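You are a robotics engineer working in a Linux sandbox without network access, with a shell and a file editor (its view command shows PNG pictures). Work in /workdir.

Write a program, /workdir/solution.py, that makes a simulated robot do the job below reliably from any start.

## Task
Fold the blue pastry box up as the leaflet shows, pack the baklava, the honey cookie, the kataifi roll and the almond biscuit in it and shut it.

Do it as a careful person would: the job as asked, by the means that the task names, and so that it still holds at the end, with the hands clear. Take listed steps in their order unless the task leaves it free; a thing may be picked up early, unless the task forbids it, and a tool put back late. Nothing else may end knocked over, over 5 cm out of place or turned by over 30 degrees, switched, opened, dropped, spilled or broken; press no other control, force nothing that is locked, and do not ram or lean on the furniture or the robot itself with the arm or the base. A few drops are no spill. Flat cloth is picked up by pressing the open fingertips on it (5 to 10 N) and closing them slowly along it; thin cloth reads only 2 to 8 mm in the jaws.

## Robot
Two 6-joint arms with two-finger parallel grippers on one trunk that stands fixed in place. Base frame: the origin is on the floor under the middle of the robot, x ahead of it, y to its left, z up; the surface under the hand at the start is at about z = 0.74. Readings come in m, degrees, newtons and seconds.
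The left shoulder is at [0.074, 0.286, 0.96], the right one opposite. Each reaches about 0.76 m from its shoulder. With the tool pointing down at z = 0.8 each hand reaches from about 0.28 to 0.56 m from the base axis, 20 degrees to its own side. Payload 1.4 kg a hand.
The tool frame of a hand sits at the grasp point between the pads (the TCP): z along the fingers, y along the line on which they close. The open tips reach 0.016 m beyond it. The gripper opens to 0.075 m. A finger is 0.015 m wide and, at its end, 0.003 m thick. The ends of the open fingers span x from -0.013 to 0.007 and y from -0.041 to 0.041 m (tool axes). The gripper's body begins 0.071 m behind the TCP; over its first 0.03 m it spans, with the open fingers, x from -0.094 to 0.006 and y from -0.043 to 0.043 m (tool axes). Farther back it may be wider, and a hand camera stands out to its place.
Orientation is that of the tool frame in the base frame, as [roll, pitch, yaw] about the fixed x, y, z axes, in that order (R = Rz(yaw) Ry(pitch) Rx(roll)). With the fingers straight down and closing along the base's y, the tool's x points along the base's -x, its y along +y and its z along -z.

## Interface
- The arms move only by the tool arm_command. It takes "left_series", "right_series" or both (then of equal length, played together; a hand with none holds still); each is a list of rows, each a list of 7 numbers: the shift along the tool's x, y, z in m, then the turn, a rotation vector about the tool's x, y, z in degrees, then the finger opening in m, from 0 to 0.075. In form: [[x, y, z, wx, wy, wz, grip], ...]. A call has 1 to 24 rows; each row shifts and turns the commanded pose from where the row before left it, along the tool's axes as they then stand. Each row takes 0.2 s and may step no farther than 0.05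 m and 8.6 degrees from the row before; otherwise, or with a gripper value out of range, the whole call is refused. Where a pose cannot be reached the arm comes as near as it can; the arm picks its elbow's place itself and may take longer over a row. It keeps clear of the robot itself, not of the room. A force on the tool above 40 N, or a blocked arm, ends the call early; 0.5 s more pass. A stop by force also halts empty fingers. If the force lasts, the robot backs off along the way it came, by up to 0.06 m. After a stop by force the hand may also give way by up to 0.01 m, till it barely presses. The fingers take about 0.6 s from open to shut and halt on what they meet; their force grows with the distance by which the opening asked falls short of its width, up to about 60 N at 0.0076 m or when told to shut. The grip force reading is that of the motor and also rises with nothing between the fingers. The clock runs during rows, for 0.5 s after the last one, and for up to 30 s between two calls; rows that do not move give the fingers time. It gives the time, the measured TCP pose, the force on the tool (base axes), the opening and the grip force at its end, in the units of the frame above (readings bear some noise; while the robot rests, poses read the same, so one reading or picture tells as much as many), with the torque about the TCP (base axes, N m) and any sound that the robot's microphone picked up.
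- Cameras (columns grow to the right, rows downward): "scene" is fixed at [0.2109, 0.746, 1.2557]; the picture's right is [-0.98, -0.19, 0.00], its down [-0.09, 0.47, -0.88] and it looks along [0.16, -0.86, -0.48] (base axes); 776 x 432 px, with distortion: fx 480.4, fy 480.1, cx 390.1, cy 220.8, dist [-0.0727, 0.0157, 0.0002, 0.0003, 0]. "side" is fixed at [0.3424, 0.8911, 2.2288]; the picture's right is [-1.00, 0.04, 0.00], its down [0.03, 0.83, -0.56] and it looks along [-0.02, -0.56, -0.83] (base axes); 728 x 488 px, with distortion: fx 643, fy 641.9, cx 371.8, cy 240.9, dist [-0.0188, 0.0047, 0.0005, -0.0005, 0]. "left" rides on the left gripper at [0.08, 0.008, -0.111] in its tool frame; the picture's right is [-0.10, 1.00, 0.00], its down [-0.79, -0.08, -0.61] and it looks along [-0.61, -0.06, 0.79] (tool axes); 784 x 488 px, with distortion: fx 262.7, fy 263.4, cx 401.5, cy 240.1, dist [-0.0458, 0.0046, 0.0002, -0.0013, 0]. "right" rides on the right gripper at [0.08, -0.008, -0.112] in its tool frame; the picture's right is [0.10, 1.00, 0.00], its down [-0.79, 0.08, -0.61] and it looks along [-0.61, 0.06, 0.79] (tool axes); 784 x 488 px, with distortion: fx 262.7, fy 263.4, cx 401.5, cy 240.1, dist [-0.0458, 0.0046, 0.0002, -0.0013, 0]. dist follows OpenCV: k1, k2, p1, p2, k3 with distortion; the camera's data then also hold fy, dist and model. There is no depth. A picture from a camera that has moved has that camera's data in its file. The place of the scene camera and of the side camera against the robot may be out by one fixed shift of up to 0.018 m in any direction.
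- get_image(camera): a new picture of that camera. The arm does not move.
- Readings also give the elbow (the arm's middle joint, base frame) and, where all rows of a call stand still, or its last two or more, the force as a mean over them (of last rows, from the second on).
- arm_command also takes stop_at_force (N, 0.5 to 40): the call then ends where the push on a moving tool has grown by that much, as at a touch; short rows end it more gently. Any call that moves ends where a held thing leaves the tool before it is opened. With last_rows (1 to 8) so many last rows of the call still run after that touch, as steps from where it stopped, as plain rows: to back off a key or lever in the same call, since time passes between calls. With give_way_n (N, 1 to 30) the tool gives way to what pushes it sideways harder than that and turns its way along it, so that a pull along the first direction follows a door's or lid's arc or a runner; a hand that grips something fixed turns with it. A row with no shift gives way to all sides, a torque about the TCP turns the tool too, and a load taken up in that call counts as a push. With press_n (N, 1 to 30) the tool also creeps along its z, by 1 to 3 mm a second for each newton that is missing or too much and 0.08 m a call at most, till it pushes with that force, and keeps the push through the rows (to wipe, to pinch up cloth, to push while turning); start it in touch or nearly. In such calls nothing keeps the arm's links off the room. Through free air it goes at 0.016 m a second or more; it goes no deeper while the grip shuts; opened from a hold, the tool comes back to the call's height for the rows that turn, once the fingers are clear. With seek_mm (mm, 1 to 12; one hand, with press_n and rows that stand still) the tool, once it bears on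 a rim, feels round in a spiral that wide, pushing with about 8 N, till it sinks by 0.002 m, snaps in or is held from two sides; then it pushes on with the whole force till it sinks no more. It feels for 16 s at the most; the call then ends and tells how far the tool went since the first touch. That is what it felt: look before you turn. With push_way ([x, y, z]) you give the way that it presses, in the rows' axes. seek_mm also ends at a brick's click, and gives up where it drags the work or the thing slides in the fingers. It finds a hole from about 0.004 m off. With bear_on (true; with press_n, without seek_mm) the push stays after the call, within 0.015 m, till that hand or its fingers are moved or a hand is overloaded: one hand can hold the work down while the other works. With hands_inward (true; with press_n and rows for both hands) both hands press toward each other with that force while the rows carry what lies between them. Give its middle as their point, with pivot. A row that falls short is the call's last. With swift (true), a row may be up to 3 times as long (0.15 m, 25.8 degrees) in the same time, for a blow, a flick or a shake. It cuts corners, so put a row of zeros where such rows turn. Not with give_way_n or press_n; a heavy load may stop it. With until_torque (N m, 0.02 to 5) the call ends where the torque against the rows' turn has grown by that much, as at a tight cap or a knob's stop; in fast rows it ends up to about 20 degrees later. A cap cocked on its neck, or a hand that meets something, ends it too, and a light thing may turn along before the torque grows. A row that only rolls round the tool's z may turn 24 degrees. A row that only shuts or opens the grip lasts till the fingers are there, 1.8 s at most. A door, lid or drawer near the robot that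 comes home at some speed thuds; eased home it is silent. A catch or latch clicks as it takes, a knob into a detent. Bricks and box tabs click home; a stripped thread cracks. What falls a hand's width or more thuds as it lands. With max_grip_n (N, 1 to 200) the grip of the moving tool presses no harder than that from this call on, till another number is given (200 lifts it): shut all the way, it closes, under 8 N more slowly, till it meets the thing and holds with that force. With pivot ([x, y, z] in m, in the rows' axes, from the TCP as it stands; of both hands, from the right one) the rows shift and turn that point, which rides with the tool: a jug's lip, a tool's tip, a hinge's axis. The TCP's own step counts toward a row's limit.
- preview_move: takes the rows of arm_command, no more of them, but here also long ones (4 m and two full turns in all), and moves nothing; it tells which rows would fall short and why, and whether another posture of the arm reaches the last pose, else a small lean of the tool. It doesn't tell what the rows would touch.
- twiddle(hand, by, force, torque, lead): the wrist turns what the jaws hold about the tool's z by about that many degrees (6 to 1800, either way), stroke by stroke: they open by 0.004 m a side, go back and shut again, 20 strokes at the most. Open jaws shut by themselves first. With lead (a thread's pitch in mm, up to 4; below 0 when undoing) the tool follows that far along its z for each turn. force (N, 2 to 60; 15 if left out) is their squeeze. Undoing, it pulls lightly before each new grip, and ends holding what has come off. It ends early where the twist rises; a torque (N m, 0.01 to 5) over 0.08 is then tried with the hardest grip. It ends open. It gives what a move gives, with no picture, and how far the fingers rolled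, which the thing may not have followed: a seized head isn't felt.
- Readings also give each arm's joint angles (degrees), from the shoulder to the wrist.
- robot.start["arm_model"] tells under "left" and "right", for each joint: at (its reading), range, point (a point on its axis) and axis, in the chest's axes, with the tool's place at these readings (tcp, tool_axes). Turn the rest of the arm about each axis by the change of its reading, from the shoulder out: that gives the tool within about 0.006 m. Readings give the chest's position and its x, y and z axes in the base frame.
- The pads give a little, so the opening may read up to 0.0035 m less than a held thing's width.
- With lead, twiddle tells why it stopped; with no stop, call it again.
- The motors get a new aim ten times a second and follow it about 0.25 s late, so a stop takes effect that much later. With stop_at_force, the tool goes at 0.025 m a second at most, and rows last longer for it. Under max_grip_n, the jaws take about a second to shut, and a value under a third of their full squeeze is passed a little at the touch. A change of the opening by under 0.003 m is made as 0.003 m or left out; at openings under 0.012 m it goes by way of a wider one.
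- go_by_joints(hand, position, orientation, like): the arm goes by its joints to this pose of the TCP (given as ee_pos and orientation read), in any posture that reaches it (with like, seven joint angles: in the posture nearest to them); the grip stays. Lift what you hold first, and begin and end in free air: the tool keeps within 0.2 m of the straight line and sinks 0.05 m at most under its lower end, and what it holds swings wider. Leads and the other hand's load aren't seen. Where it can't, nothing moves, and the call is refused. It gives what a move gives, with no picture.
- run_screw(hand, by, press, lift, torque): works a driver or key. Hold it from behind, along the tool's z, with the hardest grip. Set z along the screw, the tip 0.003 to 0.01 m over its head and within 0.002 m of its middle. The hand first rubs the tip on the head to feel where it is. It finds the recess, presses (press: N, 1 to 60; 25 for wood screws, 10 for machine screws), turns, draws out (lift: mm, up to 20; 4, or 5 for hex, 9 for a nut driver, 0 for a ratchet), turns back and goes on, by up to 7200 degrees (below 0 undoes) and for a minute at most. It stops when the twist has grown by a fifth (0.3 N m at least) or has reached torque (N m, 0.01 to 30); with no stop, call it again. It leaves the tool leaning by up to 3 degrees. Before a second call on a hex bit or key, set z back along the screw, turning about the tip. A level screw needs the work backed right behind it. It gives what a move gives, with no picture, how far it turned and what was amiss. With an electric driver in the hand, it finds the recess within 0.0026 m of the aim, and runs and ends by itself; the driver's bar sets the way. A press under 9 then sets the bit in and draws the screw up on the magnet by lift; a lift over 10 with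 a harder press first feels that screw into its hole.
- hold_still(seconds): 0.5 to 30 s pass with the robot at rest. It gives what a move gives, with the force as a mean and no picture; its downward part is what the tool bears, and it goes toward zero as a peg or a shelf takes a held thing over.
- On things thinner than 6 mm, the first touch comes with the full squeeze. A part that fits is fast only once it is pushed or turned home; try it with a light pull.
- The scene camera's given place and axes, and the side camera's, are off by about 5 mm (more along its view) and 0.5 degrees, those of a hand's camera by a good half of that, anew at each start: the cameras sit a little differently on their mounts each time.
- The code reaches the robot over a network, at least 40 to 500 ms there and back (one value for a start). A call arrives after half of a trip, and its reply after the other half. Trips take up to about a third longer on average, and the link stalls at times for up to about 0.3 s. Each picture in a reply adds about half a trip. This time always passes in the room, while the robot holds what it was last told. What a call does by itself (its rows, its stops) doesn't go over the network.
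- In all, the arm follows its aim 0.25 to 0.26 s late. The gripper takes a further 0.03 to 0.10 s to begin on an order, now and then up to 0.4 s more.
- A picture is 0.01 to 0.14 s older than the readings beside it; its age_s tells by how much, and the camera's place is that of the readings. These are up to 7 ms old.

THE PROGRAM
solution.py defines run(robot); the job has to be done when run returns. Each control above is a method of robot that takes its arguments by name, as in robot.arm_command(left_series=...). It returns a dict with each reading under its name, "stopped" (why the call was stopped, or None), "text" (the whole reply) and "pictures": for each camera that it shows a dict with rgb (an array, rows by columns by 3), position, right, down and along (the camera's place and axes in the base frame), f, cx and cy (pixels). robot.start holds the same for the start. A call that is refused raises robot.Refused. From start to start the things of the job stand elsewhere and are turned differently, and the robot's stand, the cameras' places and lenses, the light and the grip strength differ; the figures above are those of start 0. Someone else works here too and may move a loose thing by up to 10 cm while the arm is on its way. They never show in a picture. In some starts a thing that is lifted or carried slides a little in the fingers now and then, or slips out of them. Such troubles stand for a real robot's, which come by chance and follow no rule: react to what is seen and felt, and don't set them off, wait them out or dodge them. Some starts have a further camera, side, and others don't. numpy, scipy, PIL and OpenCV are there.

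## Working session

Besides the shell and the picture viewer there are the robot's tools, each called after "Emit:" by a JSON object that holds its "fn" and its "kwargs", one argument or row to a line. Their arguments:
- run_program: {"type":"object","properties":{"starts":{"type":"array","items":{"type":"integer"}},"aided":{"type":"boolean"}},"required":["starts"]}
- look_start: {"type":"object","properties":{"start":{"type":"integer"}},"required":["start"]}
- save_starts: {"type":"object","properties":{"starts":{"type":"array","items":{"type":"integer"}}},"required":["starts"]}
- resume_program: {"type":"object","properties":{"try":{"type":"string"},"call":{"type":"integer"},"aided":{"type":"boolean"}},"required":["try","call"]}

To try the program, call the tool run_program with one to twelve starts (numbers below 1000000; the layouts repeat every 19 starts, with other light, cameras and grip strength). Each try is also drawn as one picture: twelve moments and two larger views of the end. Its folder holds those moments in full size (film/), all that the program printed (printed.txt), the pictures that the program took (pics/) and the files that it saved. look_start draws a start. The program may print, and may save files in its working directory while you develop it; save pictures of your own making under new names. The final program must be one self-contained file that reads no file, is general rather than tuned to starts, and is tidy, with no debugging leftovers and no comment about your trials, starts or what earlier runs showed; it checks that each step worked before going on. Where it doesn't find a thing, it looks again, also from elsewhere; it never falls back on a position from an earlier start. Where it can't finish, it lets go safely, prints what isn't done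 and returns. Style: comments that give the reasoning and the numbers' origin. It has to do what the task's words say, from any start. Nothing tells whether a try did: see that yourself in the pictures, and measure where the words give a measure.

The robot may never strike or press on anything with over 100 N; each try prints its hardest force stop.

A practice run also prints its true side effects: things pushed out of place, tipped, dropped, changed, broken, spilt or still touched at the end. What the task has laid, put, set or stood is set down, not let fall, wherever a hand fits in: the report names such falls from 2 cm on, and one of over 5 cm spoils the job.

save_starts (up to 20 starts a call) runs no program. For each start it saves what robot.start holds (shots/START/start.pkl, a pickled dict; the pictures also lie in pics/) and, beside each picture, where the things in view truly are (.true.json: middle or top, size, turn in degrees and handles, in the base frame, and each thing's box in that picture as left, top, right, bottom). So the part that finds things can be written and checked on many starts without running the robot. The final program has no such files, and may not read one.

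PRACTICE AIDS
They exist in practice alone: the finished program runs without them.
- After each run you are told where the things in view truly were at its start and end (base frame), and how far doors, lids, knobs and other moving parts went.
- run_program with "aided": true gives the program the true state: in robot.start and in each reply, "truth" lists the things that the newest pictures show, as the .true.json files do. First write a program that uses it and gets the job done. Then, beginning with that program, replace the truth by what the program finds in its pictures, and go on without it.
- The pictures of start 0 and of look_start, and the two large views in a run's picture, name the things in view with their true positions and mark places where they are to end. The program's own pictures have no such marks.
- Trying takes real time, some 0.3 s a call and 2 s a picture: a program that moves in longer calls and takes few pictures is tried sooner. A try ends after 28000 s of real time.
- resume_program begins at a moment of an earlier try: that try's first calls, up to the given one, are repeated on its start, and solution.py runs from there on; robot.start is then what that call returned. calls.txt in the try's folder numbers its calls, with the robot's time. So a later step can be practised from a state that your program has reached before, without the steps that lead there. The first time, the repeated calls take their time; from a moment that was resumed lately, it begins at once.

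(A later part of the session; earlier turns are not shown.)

```bash
cd /workdir/src; cat p5_folds.py
```

```text
# ------------------------------------------------------------------- folds
#
# A crease springs back to a little over half of the angle it was bent to, so
# each one is bent well beyond where it is to stay. Flaps are pushed with the
# small force that their crease takes (about 0.45 N m per m of crease): the
# wrists give 6 mm for every newton that is not allowed for.

class Panel:
    """A panel of the carton's right half, in the carton's frame, with the creases
    from the floor out to it at these angles."""

    def __init__(self, name, *angles):
        carton, link = Carton((0, 0, 0), 90), name
        for angle in angles[::-1]:
            carton.angles[link], link = angle, PANELS[link][0]
        (shift, turn), (_, hinge, axis, _) = carton.frames()[NAMES.index(name)], PANELS[name]
        self.origin = shift + turn @ [*hinge, 0]
        self.along, self.out, self.inward = turn @ abs(axis), turn @ np.cross(Z, axis), turn @ Z

    def at(self, along, out, inward=0):
        """The point so far along the crease, out from it and off the panel's middle."""
        return self.origin + along * self.along + out * self.out + inward * self.inward


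def pinch(hand, panel, along, out, slant, gap=0.0006, finger=0, rows=1):
    """The fingers on both faces of a panel, coming over its free edge at a slant."""
    c, s = cos_sin(slant)
    y, z = panel.inward, -c * panel.out - s * panel.along
    return hand.way(panel.at(along, out, finger * HALF_CARD), np.array([np.cross(y, z), y, z]).T,
                    gap, finger, spot=PAD, rows=rows)


def close_on(way):
    """Brings the open fingers to a pinch and shuts them gently."""
    return [way.but(gap=0.04, rows=2), way.but(gap=0.012, rows=3), way.but(rows=2)]


def end_flap(outer, curl):
    """The inner wall, with the outer one at this angle and both top creases bent by curl in all."""
    return Panel('right inner', outer, curl / 2, curl / 2)


class Folder(Bench):
    """The folds, in the leaflet's order. Each begins and ends with both hands free."""

    def __init__(self, robot):
        super().__init__(robot)
        self.right, self.left = self.hands[1], self.hands[-1]
        self.locked = set()

    def let_go(self):
        """Eases off, opens a little and rises straight out of the carton."""
        for height in (0, 0.13):
            self.move(*[hand.here(max(self.carton.place[2] + height - hand.arm.way.point[2], 0) * Z,
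                                  gap=max(hand.arm.way.gap, 0.02), rows=3) for hand in self.hands.values()],
                      max_grip_n=200)

    def hold_floor(self, hand, force=13):
        return [hand.way((0.1, 0, 0.1), lean(90, 35))] + hand.press((0.052, 0, 0.002), lean(90, 35), force, top=0.07)

    def lift_edge(self, hand, flap, along, length, pitch, rises):
        """Sets the outer fingertip on the table beside a flat flap and pushes it into the
        cut edge; the edge then follows the fingertip up by friction."""
        def tip(angle, out, push, down=0, height=0, attitude=(pitch, 5), rows=1):
            return hand.way(flap(angle).at(along, out) + (height - HALF_CARD) * Z, lean(0, *attitude), 0.04, -1,
                            -push * flap(angle).out - down * Z, rows=rows)

        self.move(tip(0, length + 0.003, 0, height=0.09), tip(0, length + 0.003, 0, height=0.03))
        self.glance()
        beside, edge = length + 0.003, length - 0.002
        self.move(tip(0, beside, 0, height=0.007), tip(0, beside, 0, rows=2), tip(0, beside, 0, 4))
        return [tip(0, edge, 6, 3, rows=4), tip(0, edge, 5, 1.5), tip(0, edge, 5)] + [
            tip(angle, edge, push, attitude=attitude) for angle, push, attitude in rises]

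    def raise_back(self):
        """The back wall has no free edge but its ears', so it is turned up by its right
        ear, in strokes of the 52 degrees that the wrist allows."""
        self.place(0.3, 0.41, 0.004, (-5, 20))
        right = self.right

        def ear(angle, back=0):
            return Panel('right back ear', back, angle)

        def under(angle, out, roll=30, push=0):
            return right.way(ear(angle).at(0.078, out), lean(0, 5, roll), 0.04, -1, -push * ear(angle).out)

        def grip(back, start, angle=60, out=0.026):
            return pinch(right, ear(angle, back), 0.0815, out, start + 6, finger=-1)

        self.move(*self.hold_floor(self.left))
        if self.angles['back'] < 12:
            rises = [(angle, 5 if angle < 38 else 1, (5, 5)) for angle in (6, 16, 26, 34, 38)]
            self.move(*self.lift_edge(right, ear, 0.078, 0.049, 5, rises), under(36, 0.057, 8), under(20, 0.062, 20),
                      under(3, 0.059), under(2, 0.051), under(3, 0.044),
                      *[under(angle, 0.04, push=1) for angle in steps(-2, 58, 11)])
        else:
            self.move(*[grip(self.angles['back'], self.angles['back'], 25, out).but(gap=0.04) for out in (0.09, 0.026)])
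        for _ in range(3):
            start = max(self.angles['back'], 0)
            peak = min(start + 52, 88)
            self.move(*close_on(grip(start, start)))
            self.move(*[grip(back, start) for back in steps(start, peak, 8)])
            self.wait(2)
            self.move(*[grip(back, start) for back in steps(peak, peak / 2, 8)],
                      grip(peak / 2, start, 45).but(gap=0.04, rows=3))
            self.angles.update({'back': peak / 2, 'right back ear': 30})
            self.glance('back')
            if peak == 88 or self.angles['back'] < 12:
                break
        self.move(grip(self.angles['back'], start, 45, 0.075).but(gap=0.03))

    def raise_front(self):
        """Pushing the back wall down tips the floor's front up, and a finger goes under the
        front wall. It then bends it right over, to 153 degrees."""
        self.place(0.39, 0.44, 0.002, (-3, 35))
        right, left, back = self.right, self.left, self.angles['back']

        def on_back(angle, off=0.001):
            return left.way(Panel('back', angle).at(0.05, 0.04, off), lean(90, 38, -8))

        def before(v, z=0.003, push=0, rows=1):
            return right.way((0.058, v, z), face(90, -45, 35), 0.075, 1, (0, push, push), rows=rows)

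        def behind(angle, share=1):
            out = np.interp(angle, [0, 45, 100], [0.025, 0.032, 0.036])
            moment = 0.02 + 0.075 * np.radians(max(angle, 24 + 0.47 * angle))
            force = share * moment / max(out, np.interp(angle, [35, 50], [0.048, 0.03]))
            return right.way(Panel('front', angle).at(0.058, out, -0.001),
                             face(90, np.interp(angle, [50, 100, 170], [-45, -25, -15]), 35),
                             np.interp(angle, [90, 150], [0.075, 0.03]), 1, force * Panel('front', max(angle, 45)).inward)

        self.move(left.way((0.1, 0, 0.1), lean(90, 35)), on_back(back, 0.025), on_back(back, 0.006),
                  right.way((0.15, -0.02, 0.11), lean(45, 25, 10), 0.05),
                  right.way((0.1, -0.1, 0.07), lean(90, 25, -20), 0.075, 1), before(-0.112, 0.03), before(-0.112, 0.004))
        self.move(*[on_back(angle) for angle in steps(back, back - 16, 4)])
        self.move(before(-0.078, rows=4))
        floor = left.way((0.055, 0.015, 0.002), lean(90, 35), rows=4)
        self.move(*[on_back(angle) for angle in steps(back - 16, back + 4, 7)], on_back(back, 0.012),
                  floor.but(point=floor.point + 0.018 * Z, rows=1))
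        self.move(floor, floor.but(force=-20 * Z), right.here(rows=2), before(-0.078, push=0.8, rows=4))
        self.angles['front'] = max(self.angles['front'], 12)
        self.glance('front')
        self.move(*[behind(angle) for angle in steps(8, 120, 9)])
        self.angles['front'] = 120
        self.glance('front')
        self.move(*[behind(angle) for angle in steps(120, 153, 8)])
        self.wait(6)                    # a crease that is held takes more of a set
        self.move(*[behind(angle, max(angle - 100, 0) / 53) for angle in steps(153, 65, 14)])
        self.move(right.here((0, -0.01, 0.03)), right.way((0.11, -0.09, 0.08), lean(90, 28), 0.02, -1))
        self.angles['front'] = 88

    def fold_ears(self, side):
        """A fingertip sweeps each ear of this end in, to 173 degrees; it stays at about 95."""
        self.place(0.372, 0.41, 0, (-3, 3))
        hand = self.hands[side]
        front, back = end_panel('front ear', side), end_panel('back ear', side)

        def at_front(angle, share=1, rise=0):
            ear, knots = Panel('right front ear', 90, angle), [-55, 0, 30, 60, 90, 120, 150, 175]
            point = ear.at(-0.0627, 0.037, -np.interp(angle, [0, 90, 180], [0.005, 0.004, 0.005]))
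            attitude = [np.interp(angle, knots, values) for values in (
                (45, 15, 0, -10, 0, 15, 25, 30), (28, 31, 33, 28, 15, 2, -5, -10), (5, 25, 28, 30, 30, 30, 30, 30))]
            return hand.way(point + [np.interp(angle, [-55, 0], [0.018, 0]), 0, rise], lean(*attitude),
                            force=share * (0.2 + max(angle, 0) / 100) * ear.inward)

        def at_back(angle, share=1, out=0.037, rise=0, rows=1):
            ear = Panel('right back ear', self.angles['back'], angle)
            point = ear.at(np.interp(angle, [0, 60], [0.0805, 0.0655]), out,
                           -np.interp(angle, [0, 60, 100], [0.009, 0.004, 0.002])) + rise * Z
            return hand.way(np.maximum(point, (-1, -1, 0.003)), lean(0, 20, np.interp(angle, [60, 120], [30, 15])), 0.04, -1,
                            share * (0.2 + angle / 100) * ear.inward, rows=rows)

        def sweep(touch, start, rise):
            self.move(*[touch(angle) for angle in steps(start, 173, 12)])
            self.wait(4)
            self.move(*[touch(angle, max(angle - 100, 0) / 75) for angle in steps(173, 72, 15)], touch(72, 0, rise=rise))

        self.move(*self.hold_floor(self.hands[-side]))
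        if self.angles[front] < 60:
            self.move(at_front(-55, 0, 0.06), at_front(-55, 0))
            self.glance()
            sweep(at_front, -55, 0.065)
            self.angles[front] = 95
        if self.angles[back] < 60:
            start = self.angles[back] - 5
            self.move(at_back(start, 0, 0.062, 0.05))
            self.glance('back')
            self.move(at_back(start, 0, 0.062, 0.008), at_back(start, 0, 0.06, rows=2), at_back(start, 0, 0.04, rows=3))
            sweep(at_back, start, 0.05)
            self.angles[back] = 95
        if side < 0:
            self.stand_front(hand)

    def stand_front(self, hand):
        """Folding the ears leans the front wall out; a push stands it up again."""
        def behind(angle, rise=0, push=0, rows=1):
            return hand.way(Panel('front', angle).at(0.06, 0.04, -0.004) + rise * Z, lean(90, 30, -20),
                            force=push * V, rows=rows)

        self.move(behind(55, 0.05), behind(55), behind(96, push=0.5, rows=5), behind(96, push=0.5))
        self.move(behind(70, rows=2), behind(70, 0.05))
        self.angles['front'] = 88

    def clamp_back(self):
        """The back wall would spring back to 45 degrees. The right hand turns it upright by
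        its ear, and the left keeps it so by pinching the left ear while it holds the floor."""
        right, left = self.right, self.left

        def turn_up(start, peak, above):
            def grip(back):
                return pinch(right, Panel('right back ear', back, 90), 0.0815, 0.022, start)

            self.move(grip(start).but(point=grip(start).point + above * Z, gap=0.04), *close_on(grip(start)))
            self.move(*[grip(back) for back in steps(start, peak, 7)])
            return grip

        self.move(left.way((0.12, -0.03, 0.11), lean(45, 30), 0.04), left.way((0.0983, 0, 0.09), lean(0, 38), 0.045),
                  *left.press((0.0983, 0.011, 0.002), lean(0, 40), 12, 0.045, 0.075),
                  right.way((0.11, 0.04, 0.11), lean(0, 5), 0.04))
        self.glance('back')
        if self.angles['back'] < 40:
            grip = turn_up(self.angles['back'], 78, 0.04)
            self.move(*[grip(back) for back in steps(78, 41, 8)], grip(41).but(gap=0.03, rows=3))
            turn_up(41, 91, 0)
        else:
            turn_up(self.angles['back'], 91, 0.04)
        self.move(left.here(force=-3 * Z, gap=0.012, rows=4), left.here(force=-3 * Z, gap=0.0006, rows=2),
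                  left.here(force=-12 * Z, gap=0.0006, rows=2))
        self.move(right.here(gap=0.03, rows=2), right.here((0, -0.03, 0.05), gap=0.03),
                  right.way((0.15, -0.01, 0.09), lean(0, 25, 5), 0.04, -1))
        self.angles['back'] = 88

    def curl_end(self, hand):
        """Lifts the end flap, slips a finger under it and pushes it up, so that it stays
        high enough for both fingers to get behind it."""
        def under(u, z, push, rows=1):
            return hand.way((u, -0.012, z), lean(0, 18, 30), 0.04, -1, -push * U, rows=rows)

        def behind(outer, curl, out=0.036, off=0.003, push=1):
            flap = end_flap(outer, curl)
            return hand.way(flap.at(-0.012, out, -off), lean(0, np.interp(outer + curl, [0, 80], [20, 30]), 30), 0.04, -1,
                            push * flap.inward)

        rises = [(5, 5, (8, 5)), (13, 5, (9, 9)), (21, 5, (11, 15)), (27, 5, (13, 21))]
        self.move(*self.lift_edge(hand, lambda angle: Panel('right inner', 0, 0, angle), -0.012, 0.0485, 8, rises))
        self.move(under(0.196, 0.02, 3), under(0.19, 0.012, 2.5, 3))
        self.move(behind(5, 28, off=0.01), behind(14, 30, off=0.006), behind(24, 32), behind(35, 34))
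        self.move(*[behind(outer, 36) for outer in steps(35, 90, 11)], behind(90, 48, 0.033), behind(90, 62, 0.03))
        self.wait(1)
        self.move(behind(80, 40, push=0), behind(60, 30, push=0), behind(40, 22, push=0))

    def roll_end(self, hand):
        """One finger keeps the outer wall upright while the other rolls the inner wall
        over the ears; both then squeeze it home, where its two tabs click in."""
        def rolling(outer, curl, out, roll, push, gap=None, off=0.003, rows=1):
            flap, wall = end_flap(outer, curl), Panel('right outer', outer)
            point, turn = flap.at(-0.006, out, -off), face(0, roll, 33)
            gap = gap or (0.0012 + (point - wall.origin) @ wall.inward) / (turn[:, 1] @ wall.inward)
            return hand.way(point, turn, gap, 1, push * np.minimum(flap.inward, (0, 0, 1)), rows=rows)

        def astride(gap, z=0.011, push=0, rows=1):
            return hand.way((0.0981, -0.006, z), lean(0, 33), gap, force=-push * Z, rows=rows)

        self.move(rolling(46, 18, 0.034, 38, 0, 0.01, 0.017))
        self.move(rolling(52, 20, 0.032, 38, 0, 0.02), rolling(70, 28, 0.031, 38, 0.5, 0.04, rows=2),
                  rolling(88, 38, 0.03, 38, 0.5, 0.055, rows=2), rolling(90, 60, 0.03, 36, 1, 0.058, rows=2),
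                  rolling(90, 80, 0.031, 34, 1.5, 0.052, rows=2))
        self.move(rolling(90, 98, 0.034, 27, 2), rolling(90, 115, 0.037, 15, 2), rolling(90, 135, 0.04, 3, 2),
                  rolling(90, 152, 0.042, 0, 0.5, off=0.002, rows=2), rolling(90, 162, 0.042, 0, 0, off=0.002))
        self.move(astride(0.008), astride(0), astride(0, rows=2))
        self.move(astride(0, rows=2), astride(0, 0.008, 6, 3), astride(0, 0.002, 10, 4), max_grip_n=6)
        self.move(hand.here(gap=0.02, rows=3), max_grip_n=200)

    def close_end(self, side):
        hand, names = self.hands[side], [end_panel(name, side) for name in ('outer', 'top', 'inner')]
        if side > 0:
            self.place(0.36, 0.41, 0, (-4, 4), [(u, v, 0) for u in (-0.215, 0.215) for v in (-0.04, 0.02)])
            self.clamp_back()
        else:                           # astride the right end, the inner finger on the floor
            self.move(*[way.but(finger=1) for way in self.right.press((0.048, -0.006, 0.002), face(0, -3, 33), 16, 0.065, 0.09)])
        for _ in range(3):
            if self.angles[names[0]] < 25:
                self.curl_end(hand)
                self.angles.update(zip(names, (48, 10, 10)))
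            self.move(hand.way((0.178, -0.006, 0.088), face(0, 30, 33), 0.04, -1),
                      hand.way((0.165, -0.006, 0.105), face(0, 30, 33), 0.02, 1),
                      hand.way((0.185, -0.006, 0.1), face(0, 35, 33), 0.01, 1))
            self.glance(names[0], names[2])
            if self.angles[names[0]] > 25:
                clicks = self.rig.clicks
                self.roll_end(hand)
                if self.rig.clicks >= clicks + 2:
                    self.locked.add(side)
                    self.angles.update(dict.fromkeys(names, 90))
                return

    def hold_front(self, hand):
        """Astride the front wall, clear of the lid's wings."""
        return [hand.way((0.12, -0.055, 0.11), lean(90, 40), 0.03),
                *hand.press((0.047, -0.0535, 0.002), lean(90, 35), 14, 0.03, 0.075)]

    def fold_wing(self, side):
        """Turns the wing by a pinch as far as the wrist goes, then squeezes it flat to the lid."""
        hand = self.hands[side]

        def grip(angle, gap=0.0006, along=0.1654, out=0.027, rows=1):
            return pinch(hand, Panel('right wing', back, lid, angle), along, out, 42, gap, rows=rows)

        def squeeze(u, front, behind, push=0, rows=1):
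            return hand.way(Panel('lid', back, lid).at(0.0925 + u, 0.055, front), face(90, 90 - back - lid, 50),
                            front + behind, 1, -push * U, spot=(-0.002, 0, 0.015), rows=rows)

        self.move(*self.hold_front(self.hands[-side]), hand.way((0.16, 0, 0.12), lean(30, 35), 0.04))
        self.glance('lid')
        back, lid, start = self.angles['back'], self.angles['lid'], self.angles[end_panel('wing', side)]
        if start < 45:
            self.move(grip(start, 0.04, 0.1834, 0.075), *close_on(grip(start)))
            self.move(*[grip(angle) for angle in steps(start, 106, 8)])
            self.wait(1)
            self.move(*[grip(angle) for angle in steps(106, 65, 8)], grip(65, 0.03, rows=3), grip(65, 0.03, 0.1734, 0.065))
        self.move(squeeze(0.06, 0.035, 0.015), squeeze(0.035, 0.025, 0.018), squeeze(0.012, 0.025, 0.016),
                  squeeze(0, 0.025, 0.012, 1), squeeze(-0.013, 0.025, 0.007, 1), squeeze(-0.022, 0.022, 0.003, 0.5),
                  squeeze(-0.027, 0.012, 0.002, rows=2), squeeze(-0.028, 0.004, 0.001, rows=2))
        self.wait(2)
        self.move(squeeze(-0.024, 0.022, 0.006, rows=2), squeeze(-0.01, 0.028, 0.012), squeeze(0.03, 0.028, 0.016))
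        self.angles[end_panel('wing', side)] = 98

    def fold_tuck(self):
        """Bends the tuck flap to 115 degrees. Half of that turn comes from leaning the lid
        back, which also leaves the box open for packing."""
        def grip(lid, tuck, gap=0.0006, out=0.024, rows=1):
            return pinch(self.right, Panel('tuck', self.angles['back'], lid, tuck), 0.03, out, 22, gap, rows=rows)

        self.move(*self.hold_front(self.left), self.right.way((0.14, 0.02, 0.21), lean(90, 35, -5), 0.05))
        self.glance('lid')
        start = np.array([self.angles['lid'], max(self.angles['tuck'], 10)])
        self.move(grip(*start, 0.05, 0.07), *close_on(grip(*start)))
        self.move(*[grip(*start + t * ((-65, 115) - start)) for t in steps(0, 1, 0.1)])
        self.wait(2)
        self.move(*[grip(-65 + 28 * t, 115 - 50 * t) for t in steps(0, 1, 0.2)], grip(-37, 65, 0.04, rows=3),
                  grip(-37, 65, 0.04, 0.07))
        self.move(self.right.way((0.17, 0.03, 0.22), lean(60, 25), 0.04))
        self.angles.update(lid=-29, tuck=61)

    def folds(self):
        """Each fold's name, action, the creases it may move, and the sign that it is done."""
        def bent(least, *names):
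            return lambda: min(self.angles[name] for name in names) > least

        folds = [('raise the back wall', self.raise_back, ['back', 'right back ear'], bent(30, 'back')),
                 ('raise the front wall', self.raise_front, ['back', 'front'], bent(72, 'front'))]
        for side in (1, -1):
            ears = [end_panel('front ear', side), end_panel('back ear', side)]
            folds.append(('fold in the ' + end_panel('ears', side), partial(self.fold_ears, side),
                          ['back', 'front'] + ears, bent(60, *ears)))
        for side in (1, -1):
            folds.append(('lock the ' + end_panel('end', side), partial(self.close_end, side),
                          ['back', 'lid', end_panel('outer', side), end_panel('inner', side)],
                          lambda side=side: side in self.locked))
        for side in (-1, 1):
            wing = end_panel('wing', side)
            folds.append(('fold the ' + wing, partial(self.fold_wing, side), ['lid', wing], bent(85, wing)))
        return folds + [('fold the tuck flap', self.fold_tuck, ['lid', 'tuck'], bent(50, 'tuck'))]

    def attempt(self, action, loose, done):
        """Does a step, looks at what came of it, and repeats it up to three times."""
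        for _ in range(4):
            try:
                action()
            except Trouble as trouble:
                print('Trouble:', trouble)
            self.let_go()
            self.inspect(*loose)
            if done():
                return
        raise Trouble('it did not take in four tries')
```

```bash
cd /workdir/src; cat dbg.py x3.py off.py dry.py t8.py
```

```text
# ======================================================= development only
import pickle, time, traceback, os, glob
np.set_printoptions(precision=4, suppress=True, linewidth=200)
LOG = open('log.txt', 'w')
def say(*a): LOG.write(' '.join(map(str, a)) + '\n'); LOG.flush()
def I(x, k=1): return np.round(np.array(x) * k).astype(int).tolist()
SHORT = {n: ''.join(w[0] for w in n.split()) + ('' if ' ' in n else n[1]) for n in NAMES}
class Spy:
    """records every reply (pictures stay in pics/) and keeps the newest truth"""
    def __init__(s, robot, n=0):
        s.r, s.start, s.n, s.rec, s.truth, s.Refused = robot, robot.start, n, [], {}, getattr(robot, 'Refused', Exception)
        s.gauge, s.fresh, s.said, s.clock = None, set(), {}, 0; s.note('start', robot.start)
    def note(s, name, r):
        if name in ('start', 'get_image'): s.fresh = s.fresh | {t['name'] for t in r.get('truth') or []}
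        else: s.fresh = set()
        for t in r.get('truth') or []: s.truth[t['name']] = t
        s.clock = r.get('clock', s.clock)
        s.rec.append((name, {k: ({c: {a: b for a, b in p.items() if a != 'rgb'} for c, p in v.items()} if k == 'pictures' else v) for k, v in r.items()}))
        if r.get('stopped'): say('  STOP', s.n, str(r['stopped'])[:110])
        if 'heard' in r.get('text', ''): say('  ', s.n, re.findall('heard:.*', r['text']))
    def __getattr__(s, name):
        if name.startswith('__'): raise AttributeError(name)
        def call(**k):
            r = getattr(s.r, name)(**k); s.n += 1; s.note(name, r); return r
        return call
    def save(s): pickle.dump(s.rec, open('rec.pkl', 'wb'))
def true_carton(spy):
    t = spy.truth.get('blue pastry box')
    if not t: return None
    a = np.radians(t['yaw']); num = den = 0; ang = dict.fromkeys(NAMES, 0.0); fresh = set()
    for n, x in spy.truth.items():
        if 'now' in x and n.startswith('blue pastry box '):
            k = n[16:]; key = k.replace('lid wing', 'wing').replace('wall top', 'top').replace(' wall', '').replace(' flap', ''); ang[key] = x['now']
            if n in spy.fresh: fresh.add(key)
            r0 = {'left outer wall': (-0.1005, 0), 'right outer wall': (0.1005, 0), 'front wall': (0, -0.0535), 'back wall': (0, 0.0535)}.get(k)
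            if r0 and n in spy.fresh:
                r0 = rot(Z, t['yaw'])[:2, :2] @ r0; e = np.array(x['pivot'][:2]) - t['centre'][:2] - r0; num += r0[0] * e[1] - r0[1] * e[0]; den += r0 @ r0
    c = Carton([*t['centre'][:2], 0.74], wrap(np.degrees(a + num / (den + 0.01)) + 90), ang); c.fresh = fresh
    return c
def gauged(spy, p):
    (t, ty), (m, my) = spy.gauge; return m + rot(Z, my - ty) @ (np.r_[p[:2], t[2]] - t)
def versus(b):
    T = true_carton(b.robot); c = b.carton
    if T is None or b.robot.gauge is None: return 'at %s %.1f %s' % (I(c.place[:2], 1e3), c.yaw, ' '.join('%s%d' % (SHORT[n], a) for n, a in c.angles.items() if abs(a) > 5))
    (t, ty), (m, my) = b.robot.gauge
    return 'at %s %.1f err %s %.1f  %s' % (I(c.place[:2], 1e3), c.yaw, I((c.place - gauged(b.robot, T.place))[:2], 1e3), wrap(c.yaw - T.yaw - my + ty),
        ' '.join('%s%.0f%s' % (SHORT[n], c.angles[n], '/%.0f' % T.angles[n] if n in T.fresh else '') for n in NAMES if abs(c.angles[n] - b.robot.said.get(n, 0)) > 6 or (n in T.fresh and abs(T.angles[n] - c.angles[n]) > 6)))
def watch(cls, name, after):
    f = getattr(cls, name)
    def g(s, *a, **k):
        r = f(s, *a, **k); after(s, r, *a, **k); return r
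    setattr(cls, name, g)
LAST = [None]
watch(Fit, 'refine', lambda f, r, *a: LAST.__setitem__(0, f))
def on_fit(b, ok, views, loose, reach):
    f = LAST[0]
    say(' look%d' % len(views) if ok else ' NOFIT%d' % len(views), b.robot.n, 'm%d/%.0f' % (f.matches, f.misfit() * 1e3), versus(b)); b.robot.said = dict(b.angles)
def prior(f):
    def g(b, views, loose, reach):
        b.robot.rec.append(('fit', dict(n=len(views), loose=loose, reach=reach, carton=vars(b.carton.copy()), errors={k: a.errors.copy() for k, a in b.rig.arms.items()}, gauge=b.robot.gauge))); return f(b, views, loose, reach)
    return g
Bench.fit = prior(Bench.fit)
def keep(b, name):
    say('KEEP', name, b.robot.n, 't=%.0f' % b.robot.clock)
    pickle.dump(dict(arms={k: {**vars(a), 'way': {**vars(a.way), 'arm': None}} for k, a in b.rig.arms.items()}, carton=vars(b.carton), table=vars(b.table), gauge=b.robot.gauge, n=b.robot.n,
        more={k: v for k, v in vars(b).items() if k in ('locked', 'packed', 'pastries')}), open('ck_%s.pkl' % name, 'wb'))
def restore(robot, cls, run, name):
    d = pickle.load(open('/workdir/runs/%s/ck_%s.pkl' % (run, name), 'rb')); first = pickle.load(open('/workdir/shots/0/start.pkl', 'rb'))
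    spy = Spy(robot, d['n']); spy.start = first; b = cls(spy); spy.gauge = d['gauge']
    for k, a in b.rig.arms.items(): vars(a).update(d['arms'][k]); a.way = Way(**{**d['arms'][k]['way'], 'arm': a})
    b.carton.place, b.carton.yaw = d['carton']['place'], d['carton']['yaw']; b.angles.update(d['carton']['angles']); vars(b).update(d['more'])
    b.table = Table.__new__(Table); vars(b.table).update(d['table']); spy.rec.append(('restore', d)); return b
print = say
def on_cal(b, views, *a):
    T = true_carton(b.robot); say(' cal', len(b.calibration.sights), I(b.carton.place, 1e3), round(b.carton.yaw, 1), T and (I(b.carton.place - T.place, 1e3), round(wrap(b.carton.yaw - T.yaw), 1)))
    if T: b.robot.gauge = (T.place, T.yaw), (b.carton.place.copy(), b.carton.yaw)
watch(Bench, 'fit', on_fit); watch(Bench, 'calibrate', on_cal)
watch(Bench, 'slide', lambda b, r, route: say(' slid', len(route), 'to', I(b.carton.place[:2], 1e3), b.carton.yaw, 'goal', I(route[-1] * [1e3, 1e3, 1])))
def go(b,first=0,last=99):
    for i,(name,action,loose,done) in enumerate(b.folds()):
        if first<=i<=last: keep(b,str(i)); say('#',name); b.attempt(action,loose,done)
    keep(b,str(min(last,i)+1))
def run(robot):
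    spy=Spy(robot); b=Folder(spy); A=list(b.rig.arms.values())
    try:
        b.survey()
        for names in(('almond biscuit','baklava'),('kataifi roll','honey cookie')):
          for i in(0,1):
            ws=[]
            for a,n in zip(A,names):
                t=spy.truth[n]; yaw=wrap(t['yaw']-a.side*20,180)+a.side*20
                ws.append(Way(a,[*t['centre'][:2],0.81],tool(yaw,35,0),0.06,spot=PAD) if i else Way(a,[min(t['centre'][0],0.52),t['centre'][1],0.87],tool(0,10,0),0.075))
            b.move(*ws); b.views()
        b.move(*[h.here((0,0,0.1)) for h in b.hands.values()])
        b.place(0.30,0.41,0.004,(-5,20))
        b.calibrate(LOW_POSES,b.carton.place[1],(0.006,1.2))
        go(b)
    except Exception: say(traceback.format_exc()[-500:])
    finally: spy.save()
"""offline helpers: replay the pictures of a run"""
import os,sys,glob,json; os.makedirs('/tmp/dry',exist_ok=True); os.chdir('/tmp/dry')
exec(''.join(open(f).read() for f in sorted(glob.glob('/workdir/src/p[0-9]_*.py'))+['/workdir/src/dbg.py']))
from PIL import Image
del print
def load(run):
    d='/workdir/runs/'+run; rec=pickle.load(open(d+'/rec.pkl','rb'))
    class R: start=rec[0][1]
    rig=Rig(R); views=[]; spy=Spy(R); fs={c:[f for f in sorted(glob.glob(d+'/pics/*_%s.png'%c)) if '/000_' not in f] for c in('left','right')}
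    for i,(name,r) in enumerate(rec[1:],1):
        spy.note(name,r)
        if name=='get_image':
            cam=list(r['pictures'])[0]
            if cam not in('left','right'): continue
            r['pictures'][cam]['rgb']=np.array(Image.open(fs[cam].pop(0)).convert('RGB'))
            R.get_image=lambda camera:r; views.append(View(R,rig.arms[1 if cam=='right' else -1])); views[-1].n=i
        elif 'left_ee_pos' in r: rig.take(r)
    return rig,views,spy
def save(im,name='a'): Image.fromarray(np.clip(im,0,255).astype(np.uint8)).save('/workdir/v/%s.png'%name)
def tile(ims,n): ims=list(ims); ims+=[ims[0]*0]*(-len(ims)%n); return np.vstack([np.hstack(ims[i:i+n]) for i in range(0,len(ims),n)])
def up(m): return m[::-1,::-1]
"""dry run: a robot that follows exactly, a carton that does as planned; prints near misses"""
import sys,os,json; sys.path.insert(0,'/workdir/dev'); import geo
exec(open('/workdir/src/off.py').read())
I3=np.eye(3); Z3=np.zeros(3); TT=[0]; SHOW=[]; CRIT={}; IM=[]
SLAB=[(geo.Cvx(geo.cbox((-0.1,-0.45,0.7),(0.152,0.45,0.85)),'slab',0.02),Z3,I3)]
PC=[geo.Cvx([[u,v,z] for u,v,_ in o for z in(-0.0008,0.0008)],SHORT[n]) for n,o in zip(NAMES,OUTLINES)]
def armgeo(a,q,p,R):
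    pt,_,P,_=a.chain(q); P=P+p-pt; w=p+R@[-0.044,0,-0.19]
    return [(geo.Cvx(geo.ccyl(x,y,r,6),n,0.02),Z3,I3) for x,y,r,n in((P[1],P[2],0.04,'upper'),(P[2],P[3],0.04,'fore'),(P[3],P[4],0.036,'l4'),(P[4],w,0.036,'l5'))]
class Fake:
    Refused=ValueError
    def __init__(s,n=18): s.start=pickle.load(open('/workdir/shots/%d/start.pkl'%n,'rb'))
def dry(b,skip=(),lim=0.002):
    rig=b.rig; b.robot.dry=True
    def play(paths,first,count,options):
        res={}; TT[0]+=count*0.2+0.7; tag=[f.name+':%d'%f.lineno for f in traceback.extract_stack() if f.name not in('move','play','<module>','g')][-1]
        def note(key,v,lim):
            if v[0]<lim: res[key]=min(res.get(key,(9,)),(*v,i))
        BG=[(c,p,R) for c,(p,R) in zip(PC,b.carton.frames()) if c.name not in skip]
        for i in range(count):
            for a,path in paths.items(): a.told=a.order(*path[min(i,len(path)-1)]); a.q=a.aim; a.width=a.way.gap
            if i%2 and i<count-1: continue
            G={a:geo.hand(a.way.tcp(),a.way.turn,a.way.gap)+armgeo(a,a.aim,a.way.tcp(),a.way.turn) for a in rig.arms.values()}; note('hands',geo.dist(*G.values()),0.03)
            C={a:geo.hand(*a.told,a.way.gap)+armgeo(a,a.aim,*a.told) for a in rig.arms.values()}; d=geo.dist(*C.values()); note('cmd',d,0.035)
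            if d[0]<CRIT.get(tag,(0.045,))[0]: CRIT[tag]=(d[0],d[1:],{a.name:(*a.told,a.way.gap) for a in C})
            for a in paths:
                h=a.name[0]; lo=geo.low(G[a]); note('low'+h,(lo[0]-0.74,lo[1]),0.012)
                note('slab'+h,geo.dist([g for g in G[a] if g[0].name not in('cam','upper','stalk')],SLAB),0.028); note('slabcam'+h,geo.dist([g for g in G[a] if g[0].name=='cam'],SLAB),0.008); note('marg'+h,(a.solve(a.way,a.aim)[1]/1e3,),0.0)
                if lim:
                    for g in BG: note(h+':'+g[0].name,geo.dist([x for x in G[a] if not x[0].name.endswith('_0')],[g]),lim)
        if tag in SHOW: IM.append(np.hstack([geo.render([((90,160,255),BG)]+[(c,G[a]) for c,a in zip(((230,120,120),(90,200,90)),G)],b.carton.axes@e,b.carton.place+0.07*Z,(420,340),0.5) for e in((0.3,-1,0.5),(1,0,0.05),(0,-0.01,1))])); save(np.vstack(IM))
        if res: print(tag,'(%d):'%count,*['%s %.0f %s;'%(k,v[0]*1e3,' '.join(str(x) for x in v[1:] if x!=k.split(':')[-1]).replace('finger','f')) for k,v in res.items()])
        return count
    rig.play=play; rig.wait=b.wait=lambda s:TT.__setitem__(0,TT[0]+s)
    globals()['View']=lambda *a:None
    b.fit=lambda *a,**k:True
exec(open('/workdir/src/dry.py').read())
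b=Folder(Spy(Fake(18))); dry(b,lim=0); b.place=lambda *a:None; b.rig.clicks=0
re_=b.roll_end
def roll(h): re_(h); b.rig.clicks+=2
b.roll_end=roll
b.carton.place[0]=float(sys.argv[1]); b.inspect()
for name,action,loose,done in b.folds(): print('#',name,round(TT[0])); b.attempt(action,loose,done)
print(TT,open('log.txt').read())
pickle.dump(CRIT,open('/workdir/src/crit.pkl','wb')); print({k:round(v[0]*1e3) for k,v in CRIT.items()})
```

```bash
cd /workdir/runs; cat 080_start18/log.txt | cut -c1-200; cat 080_start6/log.txt | cut -c1-200; cat 080_start4/log.txt | cut -c1-200; ls 080_start18 080_start18/film | head -40; sed -n 96,112p 080_start18/calls.txt | cut -c1-200
```

```text
 cal 10 [419, -51, 740] -8.3 ([11, -8, 0], np.float64(-1.0))
 slid 5 to [390, 0] 0.0 goal [390, 0, 0]
 look4 37 m856/14 at [405, -14] -4.3 err [1, 0] 0.0  
 cal 26 [403, -15, 739] -4.4 ([11, -8, -1], np.float64(-1.1))
KEEP 0 61 t=53
# raise the back wall
 look2 65 m269/8 at [404, -15] -4.4 err [1, -1] -0.0  
 look2 74 m229/4 at [403, -14] -4.0 err [0, 1] 0.2  ba22/22 rbe31/42
 look2 80 m231/8 at [403, -15] -4.2 err [0, 0] 0.7  ba32/32 rbe30/48
 look2 86 m218/8 at [403, -15] -4.3 err [-1, 0] 0.6  ba40/40 rbe30/46
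 look4 95 m765/13 at [406, -16] -4.9 err [0, -1] 0.1  
KEEP 1 95 t=107
# raise the front wall
 slid 2 to [390, 0] 0.0 goal [390, 0, 0]
 look4 104 m768/15 at [394, -5] -1.6 err [0, 0] 0.3  
  STOP 107 stopped in row 4 (right hand): the force on the tool passed its limit at 47 N (the readings are from after the
Trouble: a move was stopped
 NOFIT4 115 m645/125 at [394, -5] -1.6 err [-11, 1] 0.3  
 NOFIT4 115 m150/170 at [394, -5] -1.6 err [-11, 1] 0.3  
 NOFIT4 115 m152/171 at [394, -5] -1.6 err [-11, 1] 0.3  
36, in run
    go(b)
    ~~^^^
  File "solution.py", line 1420, in go
    if first<=i<=last: keep(b,str(i)); say('#',name); b.attempt(action,loose,done)
                                                      ~~~~~~~~~^^^^^^^^^^^^^^^^^^^
  File "solution.py", line 1334, in attempt
    self.inspect(*loose)
    ~~~~~~~~~~~~^^^^^^^^
  File "solution.py", line 896, in inspect
    raise Trouble('the carton is not where or as it should be')
<run_path>.Trouble: the carton is not where or as it should be

 cal 8 [344, 142, 741] -156.5 ([-4, 1, 1], np.float64(0.3))
 slid 31 to [350, 20] -85.0 goal [340, 0, 0]
 NOFIT4 39 m58/115 at [350, 20] -85.0 err [45, -13] 46.5  
 look4 39 m507/6 at [304, 34] -131.0 err [-1, 2] 0.5  
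 slid 26 to [350, 10] -60.0 goal [340, 0, 0]
 NOFIT4 49 m14/197 at [350, 10] -60.0 err [63, -27] 46.7  
 look4 49 m581/4 at [287, 38] -106.6 err [0, 1] 0.1  
 slid 21 to [340, 10] -35.0 goal [340, 0, 0]
 NOFIT4 59 m52/218 at [340, 10] -35.0 err [59, -44] 42.8  
 look4 59 m681/5 at [280, 54] -78.1 err [-1, 1] -0.3  
 slid 18 to [330, 0] -20.0 goal [340, 0, 0]
 NOFIT4 69 m48/202 at [330, 0] -20.0 err [79, -14] 34.9  
 look4 69 m687/5 at [251, 14] -55.1 err [0, 0] -0.1  
 slid 11 to [340, 0] 0.0 goal [340, 0, 0]
 look4 79 m815/9 at [303, 7] -16.6 err [0, 0] -0.1  
 slid 4 to [340, 0] 0.0 goal [340, 0, 0]
 look4 88 m862/13 at [333, 5] -4.1 err [0, 1] -0.3  
 cal 24 [332, 3, 741] -4.2 ([-4, 0, 1], np.float64(-0.0))
KEEP 0 112 t=171
# raise the back wall
 look2 116 m273/9 at [332, 3] -4.2 err [0, 0] 0.0  
 look2 125 m241/6 at [331, 4] -3.9 err [0, 1] 0.4  ba21/22 rbe31/44
 look2 131 m238/6 at [330, 4] -3.8 err [-1, 1] 0.9  ba33/34 rbe30/43
 look2 137 m220/8 at [330, 4] -3.9 err [-1, 1] 0.9  rbe30/46
 look4 146 m797/14 at [335, 2] -4.4 err [0, 0] 0.5  
KEEP 1 146 t=228
# raise the front wall
 slid 6 to [390, 0] 0.0 goal [390, 0, 0]
 look4 156 m827/16 at [373, 0] -1.6 err [0, 0] 0.2  
 slid 2 to [390, 0] 0.0 goal [390, 0, 0]
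 look4 165 m788/18 at [388, 0] 0.0 err [0, 0] 0.1  
  STOP 168 stopped in row 4 (right hand): the force on the tool passed its limit at 44 N (the readings are from after the
Trouble: a move was stopped
 NOFIT4 176 m490/64 at [388, 0] 0.0 err [-4, 0] 0.1  
 NOFIT4 176 m487/64 at [388, 0] 0.0 err [-4, 0] 0.1  
 NOFIT4 176 m490/64 at [388, 0] 0.0 err [-4, 0] 0.1  
36, in run
    go(b)
    ~~^^^
  File "solution.py", line 1420, in go
    if first<=i<=last: keep(b,str(i)); say('#',name); b.attempt(action,loose,done)
                                                      ~~~~~~~~~^^^^^^^^^^^^^^^^^^^
  File "solution.py", line 1334, in attempt
    self.inspect(*loose)
    ~~~~~~~~~~~~^^^^^^^^
  File "solution.py", line 896, in inspect
    raise Trouble('the carton is not where or as it should be')
<run_path>.Trouble: the carton is not where or as it should be

 cal 10 [265, 43, 740] 29.9 ([-6, 8, 0], np.float64(1.8))
Traceback (most recent call last):
  File "solution.py", line 1432, in run
    b.move(*ws); b.views()
    ~~~~~~^^^^^
  File "solution.py", line 307, in move
    done += self.play(paths, done, count, options)
            ~~~~~~~~~^^^^^^^^^^^^^^^^^^^^^^^^^^^^^
  File "solution.py", line 333, in play
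    raise Trouble('an arm fell short')
<run_path>.Trouble: an arm fell short

080_start18:
calls.txt
ck_0.pkl
ck_1.pkl
film
film.png
log.txt
pics
printed.txt
rec.pkl
solution.py

080_start18/film:
00_0s.png
01_13s.png
02_26s.png
03_38s.png
04_49s.png
05_64s.png
06_77s.png
07_89s.png
08_101s.png
09_114s.png
10_128s.png
11_139s.png
96 113.9 s arm_command
97 117.1 s arm_command
98 118.5 s arm_command
99 120.1 s arm_command
100 120.2 s get_image
101 120.3 s get_image
102 122.7 s arm_command
103 122.8 s get_image
104 122.9 s get_image
105 127.8 s arm_command
106 129.2 s arm_command
107 130.7 s arm_command
108 132.1 s arm_command
109 133.3 s arm_command
110 135.8 s arm_command
111 135.8 s get_image
112 136.0 s get_image
```

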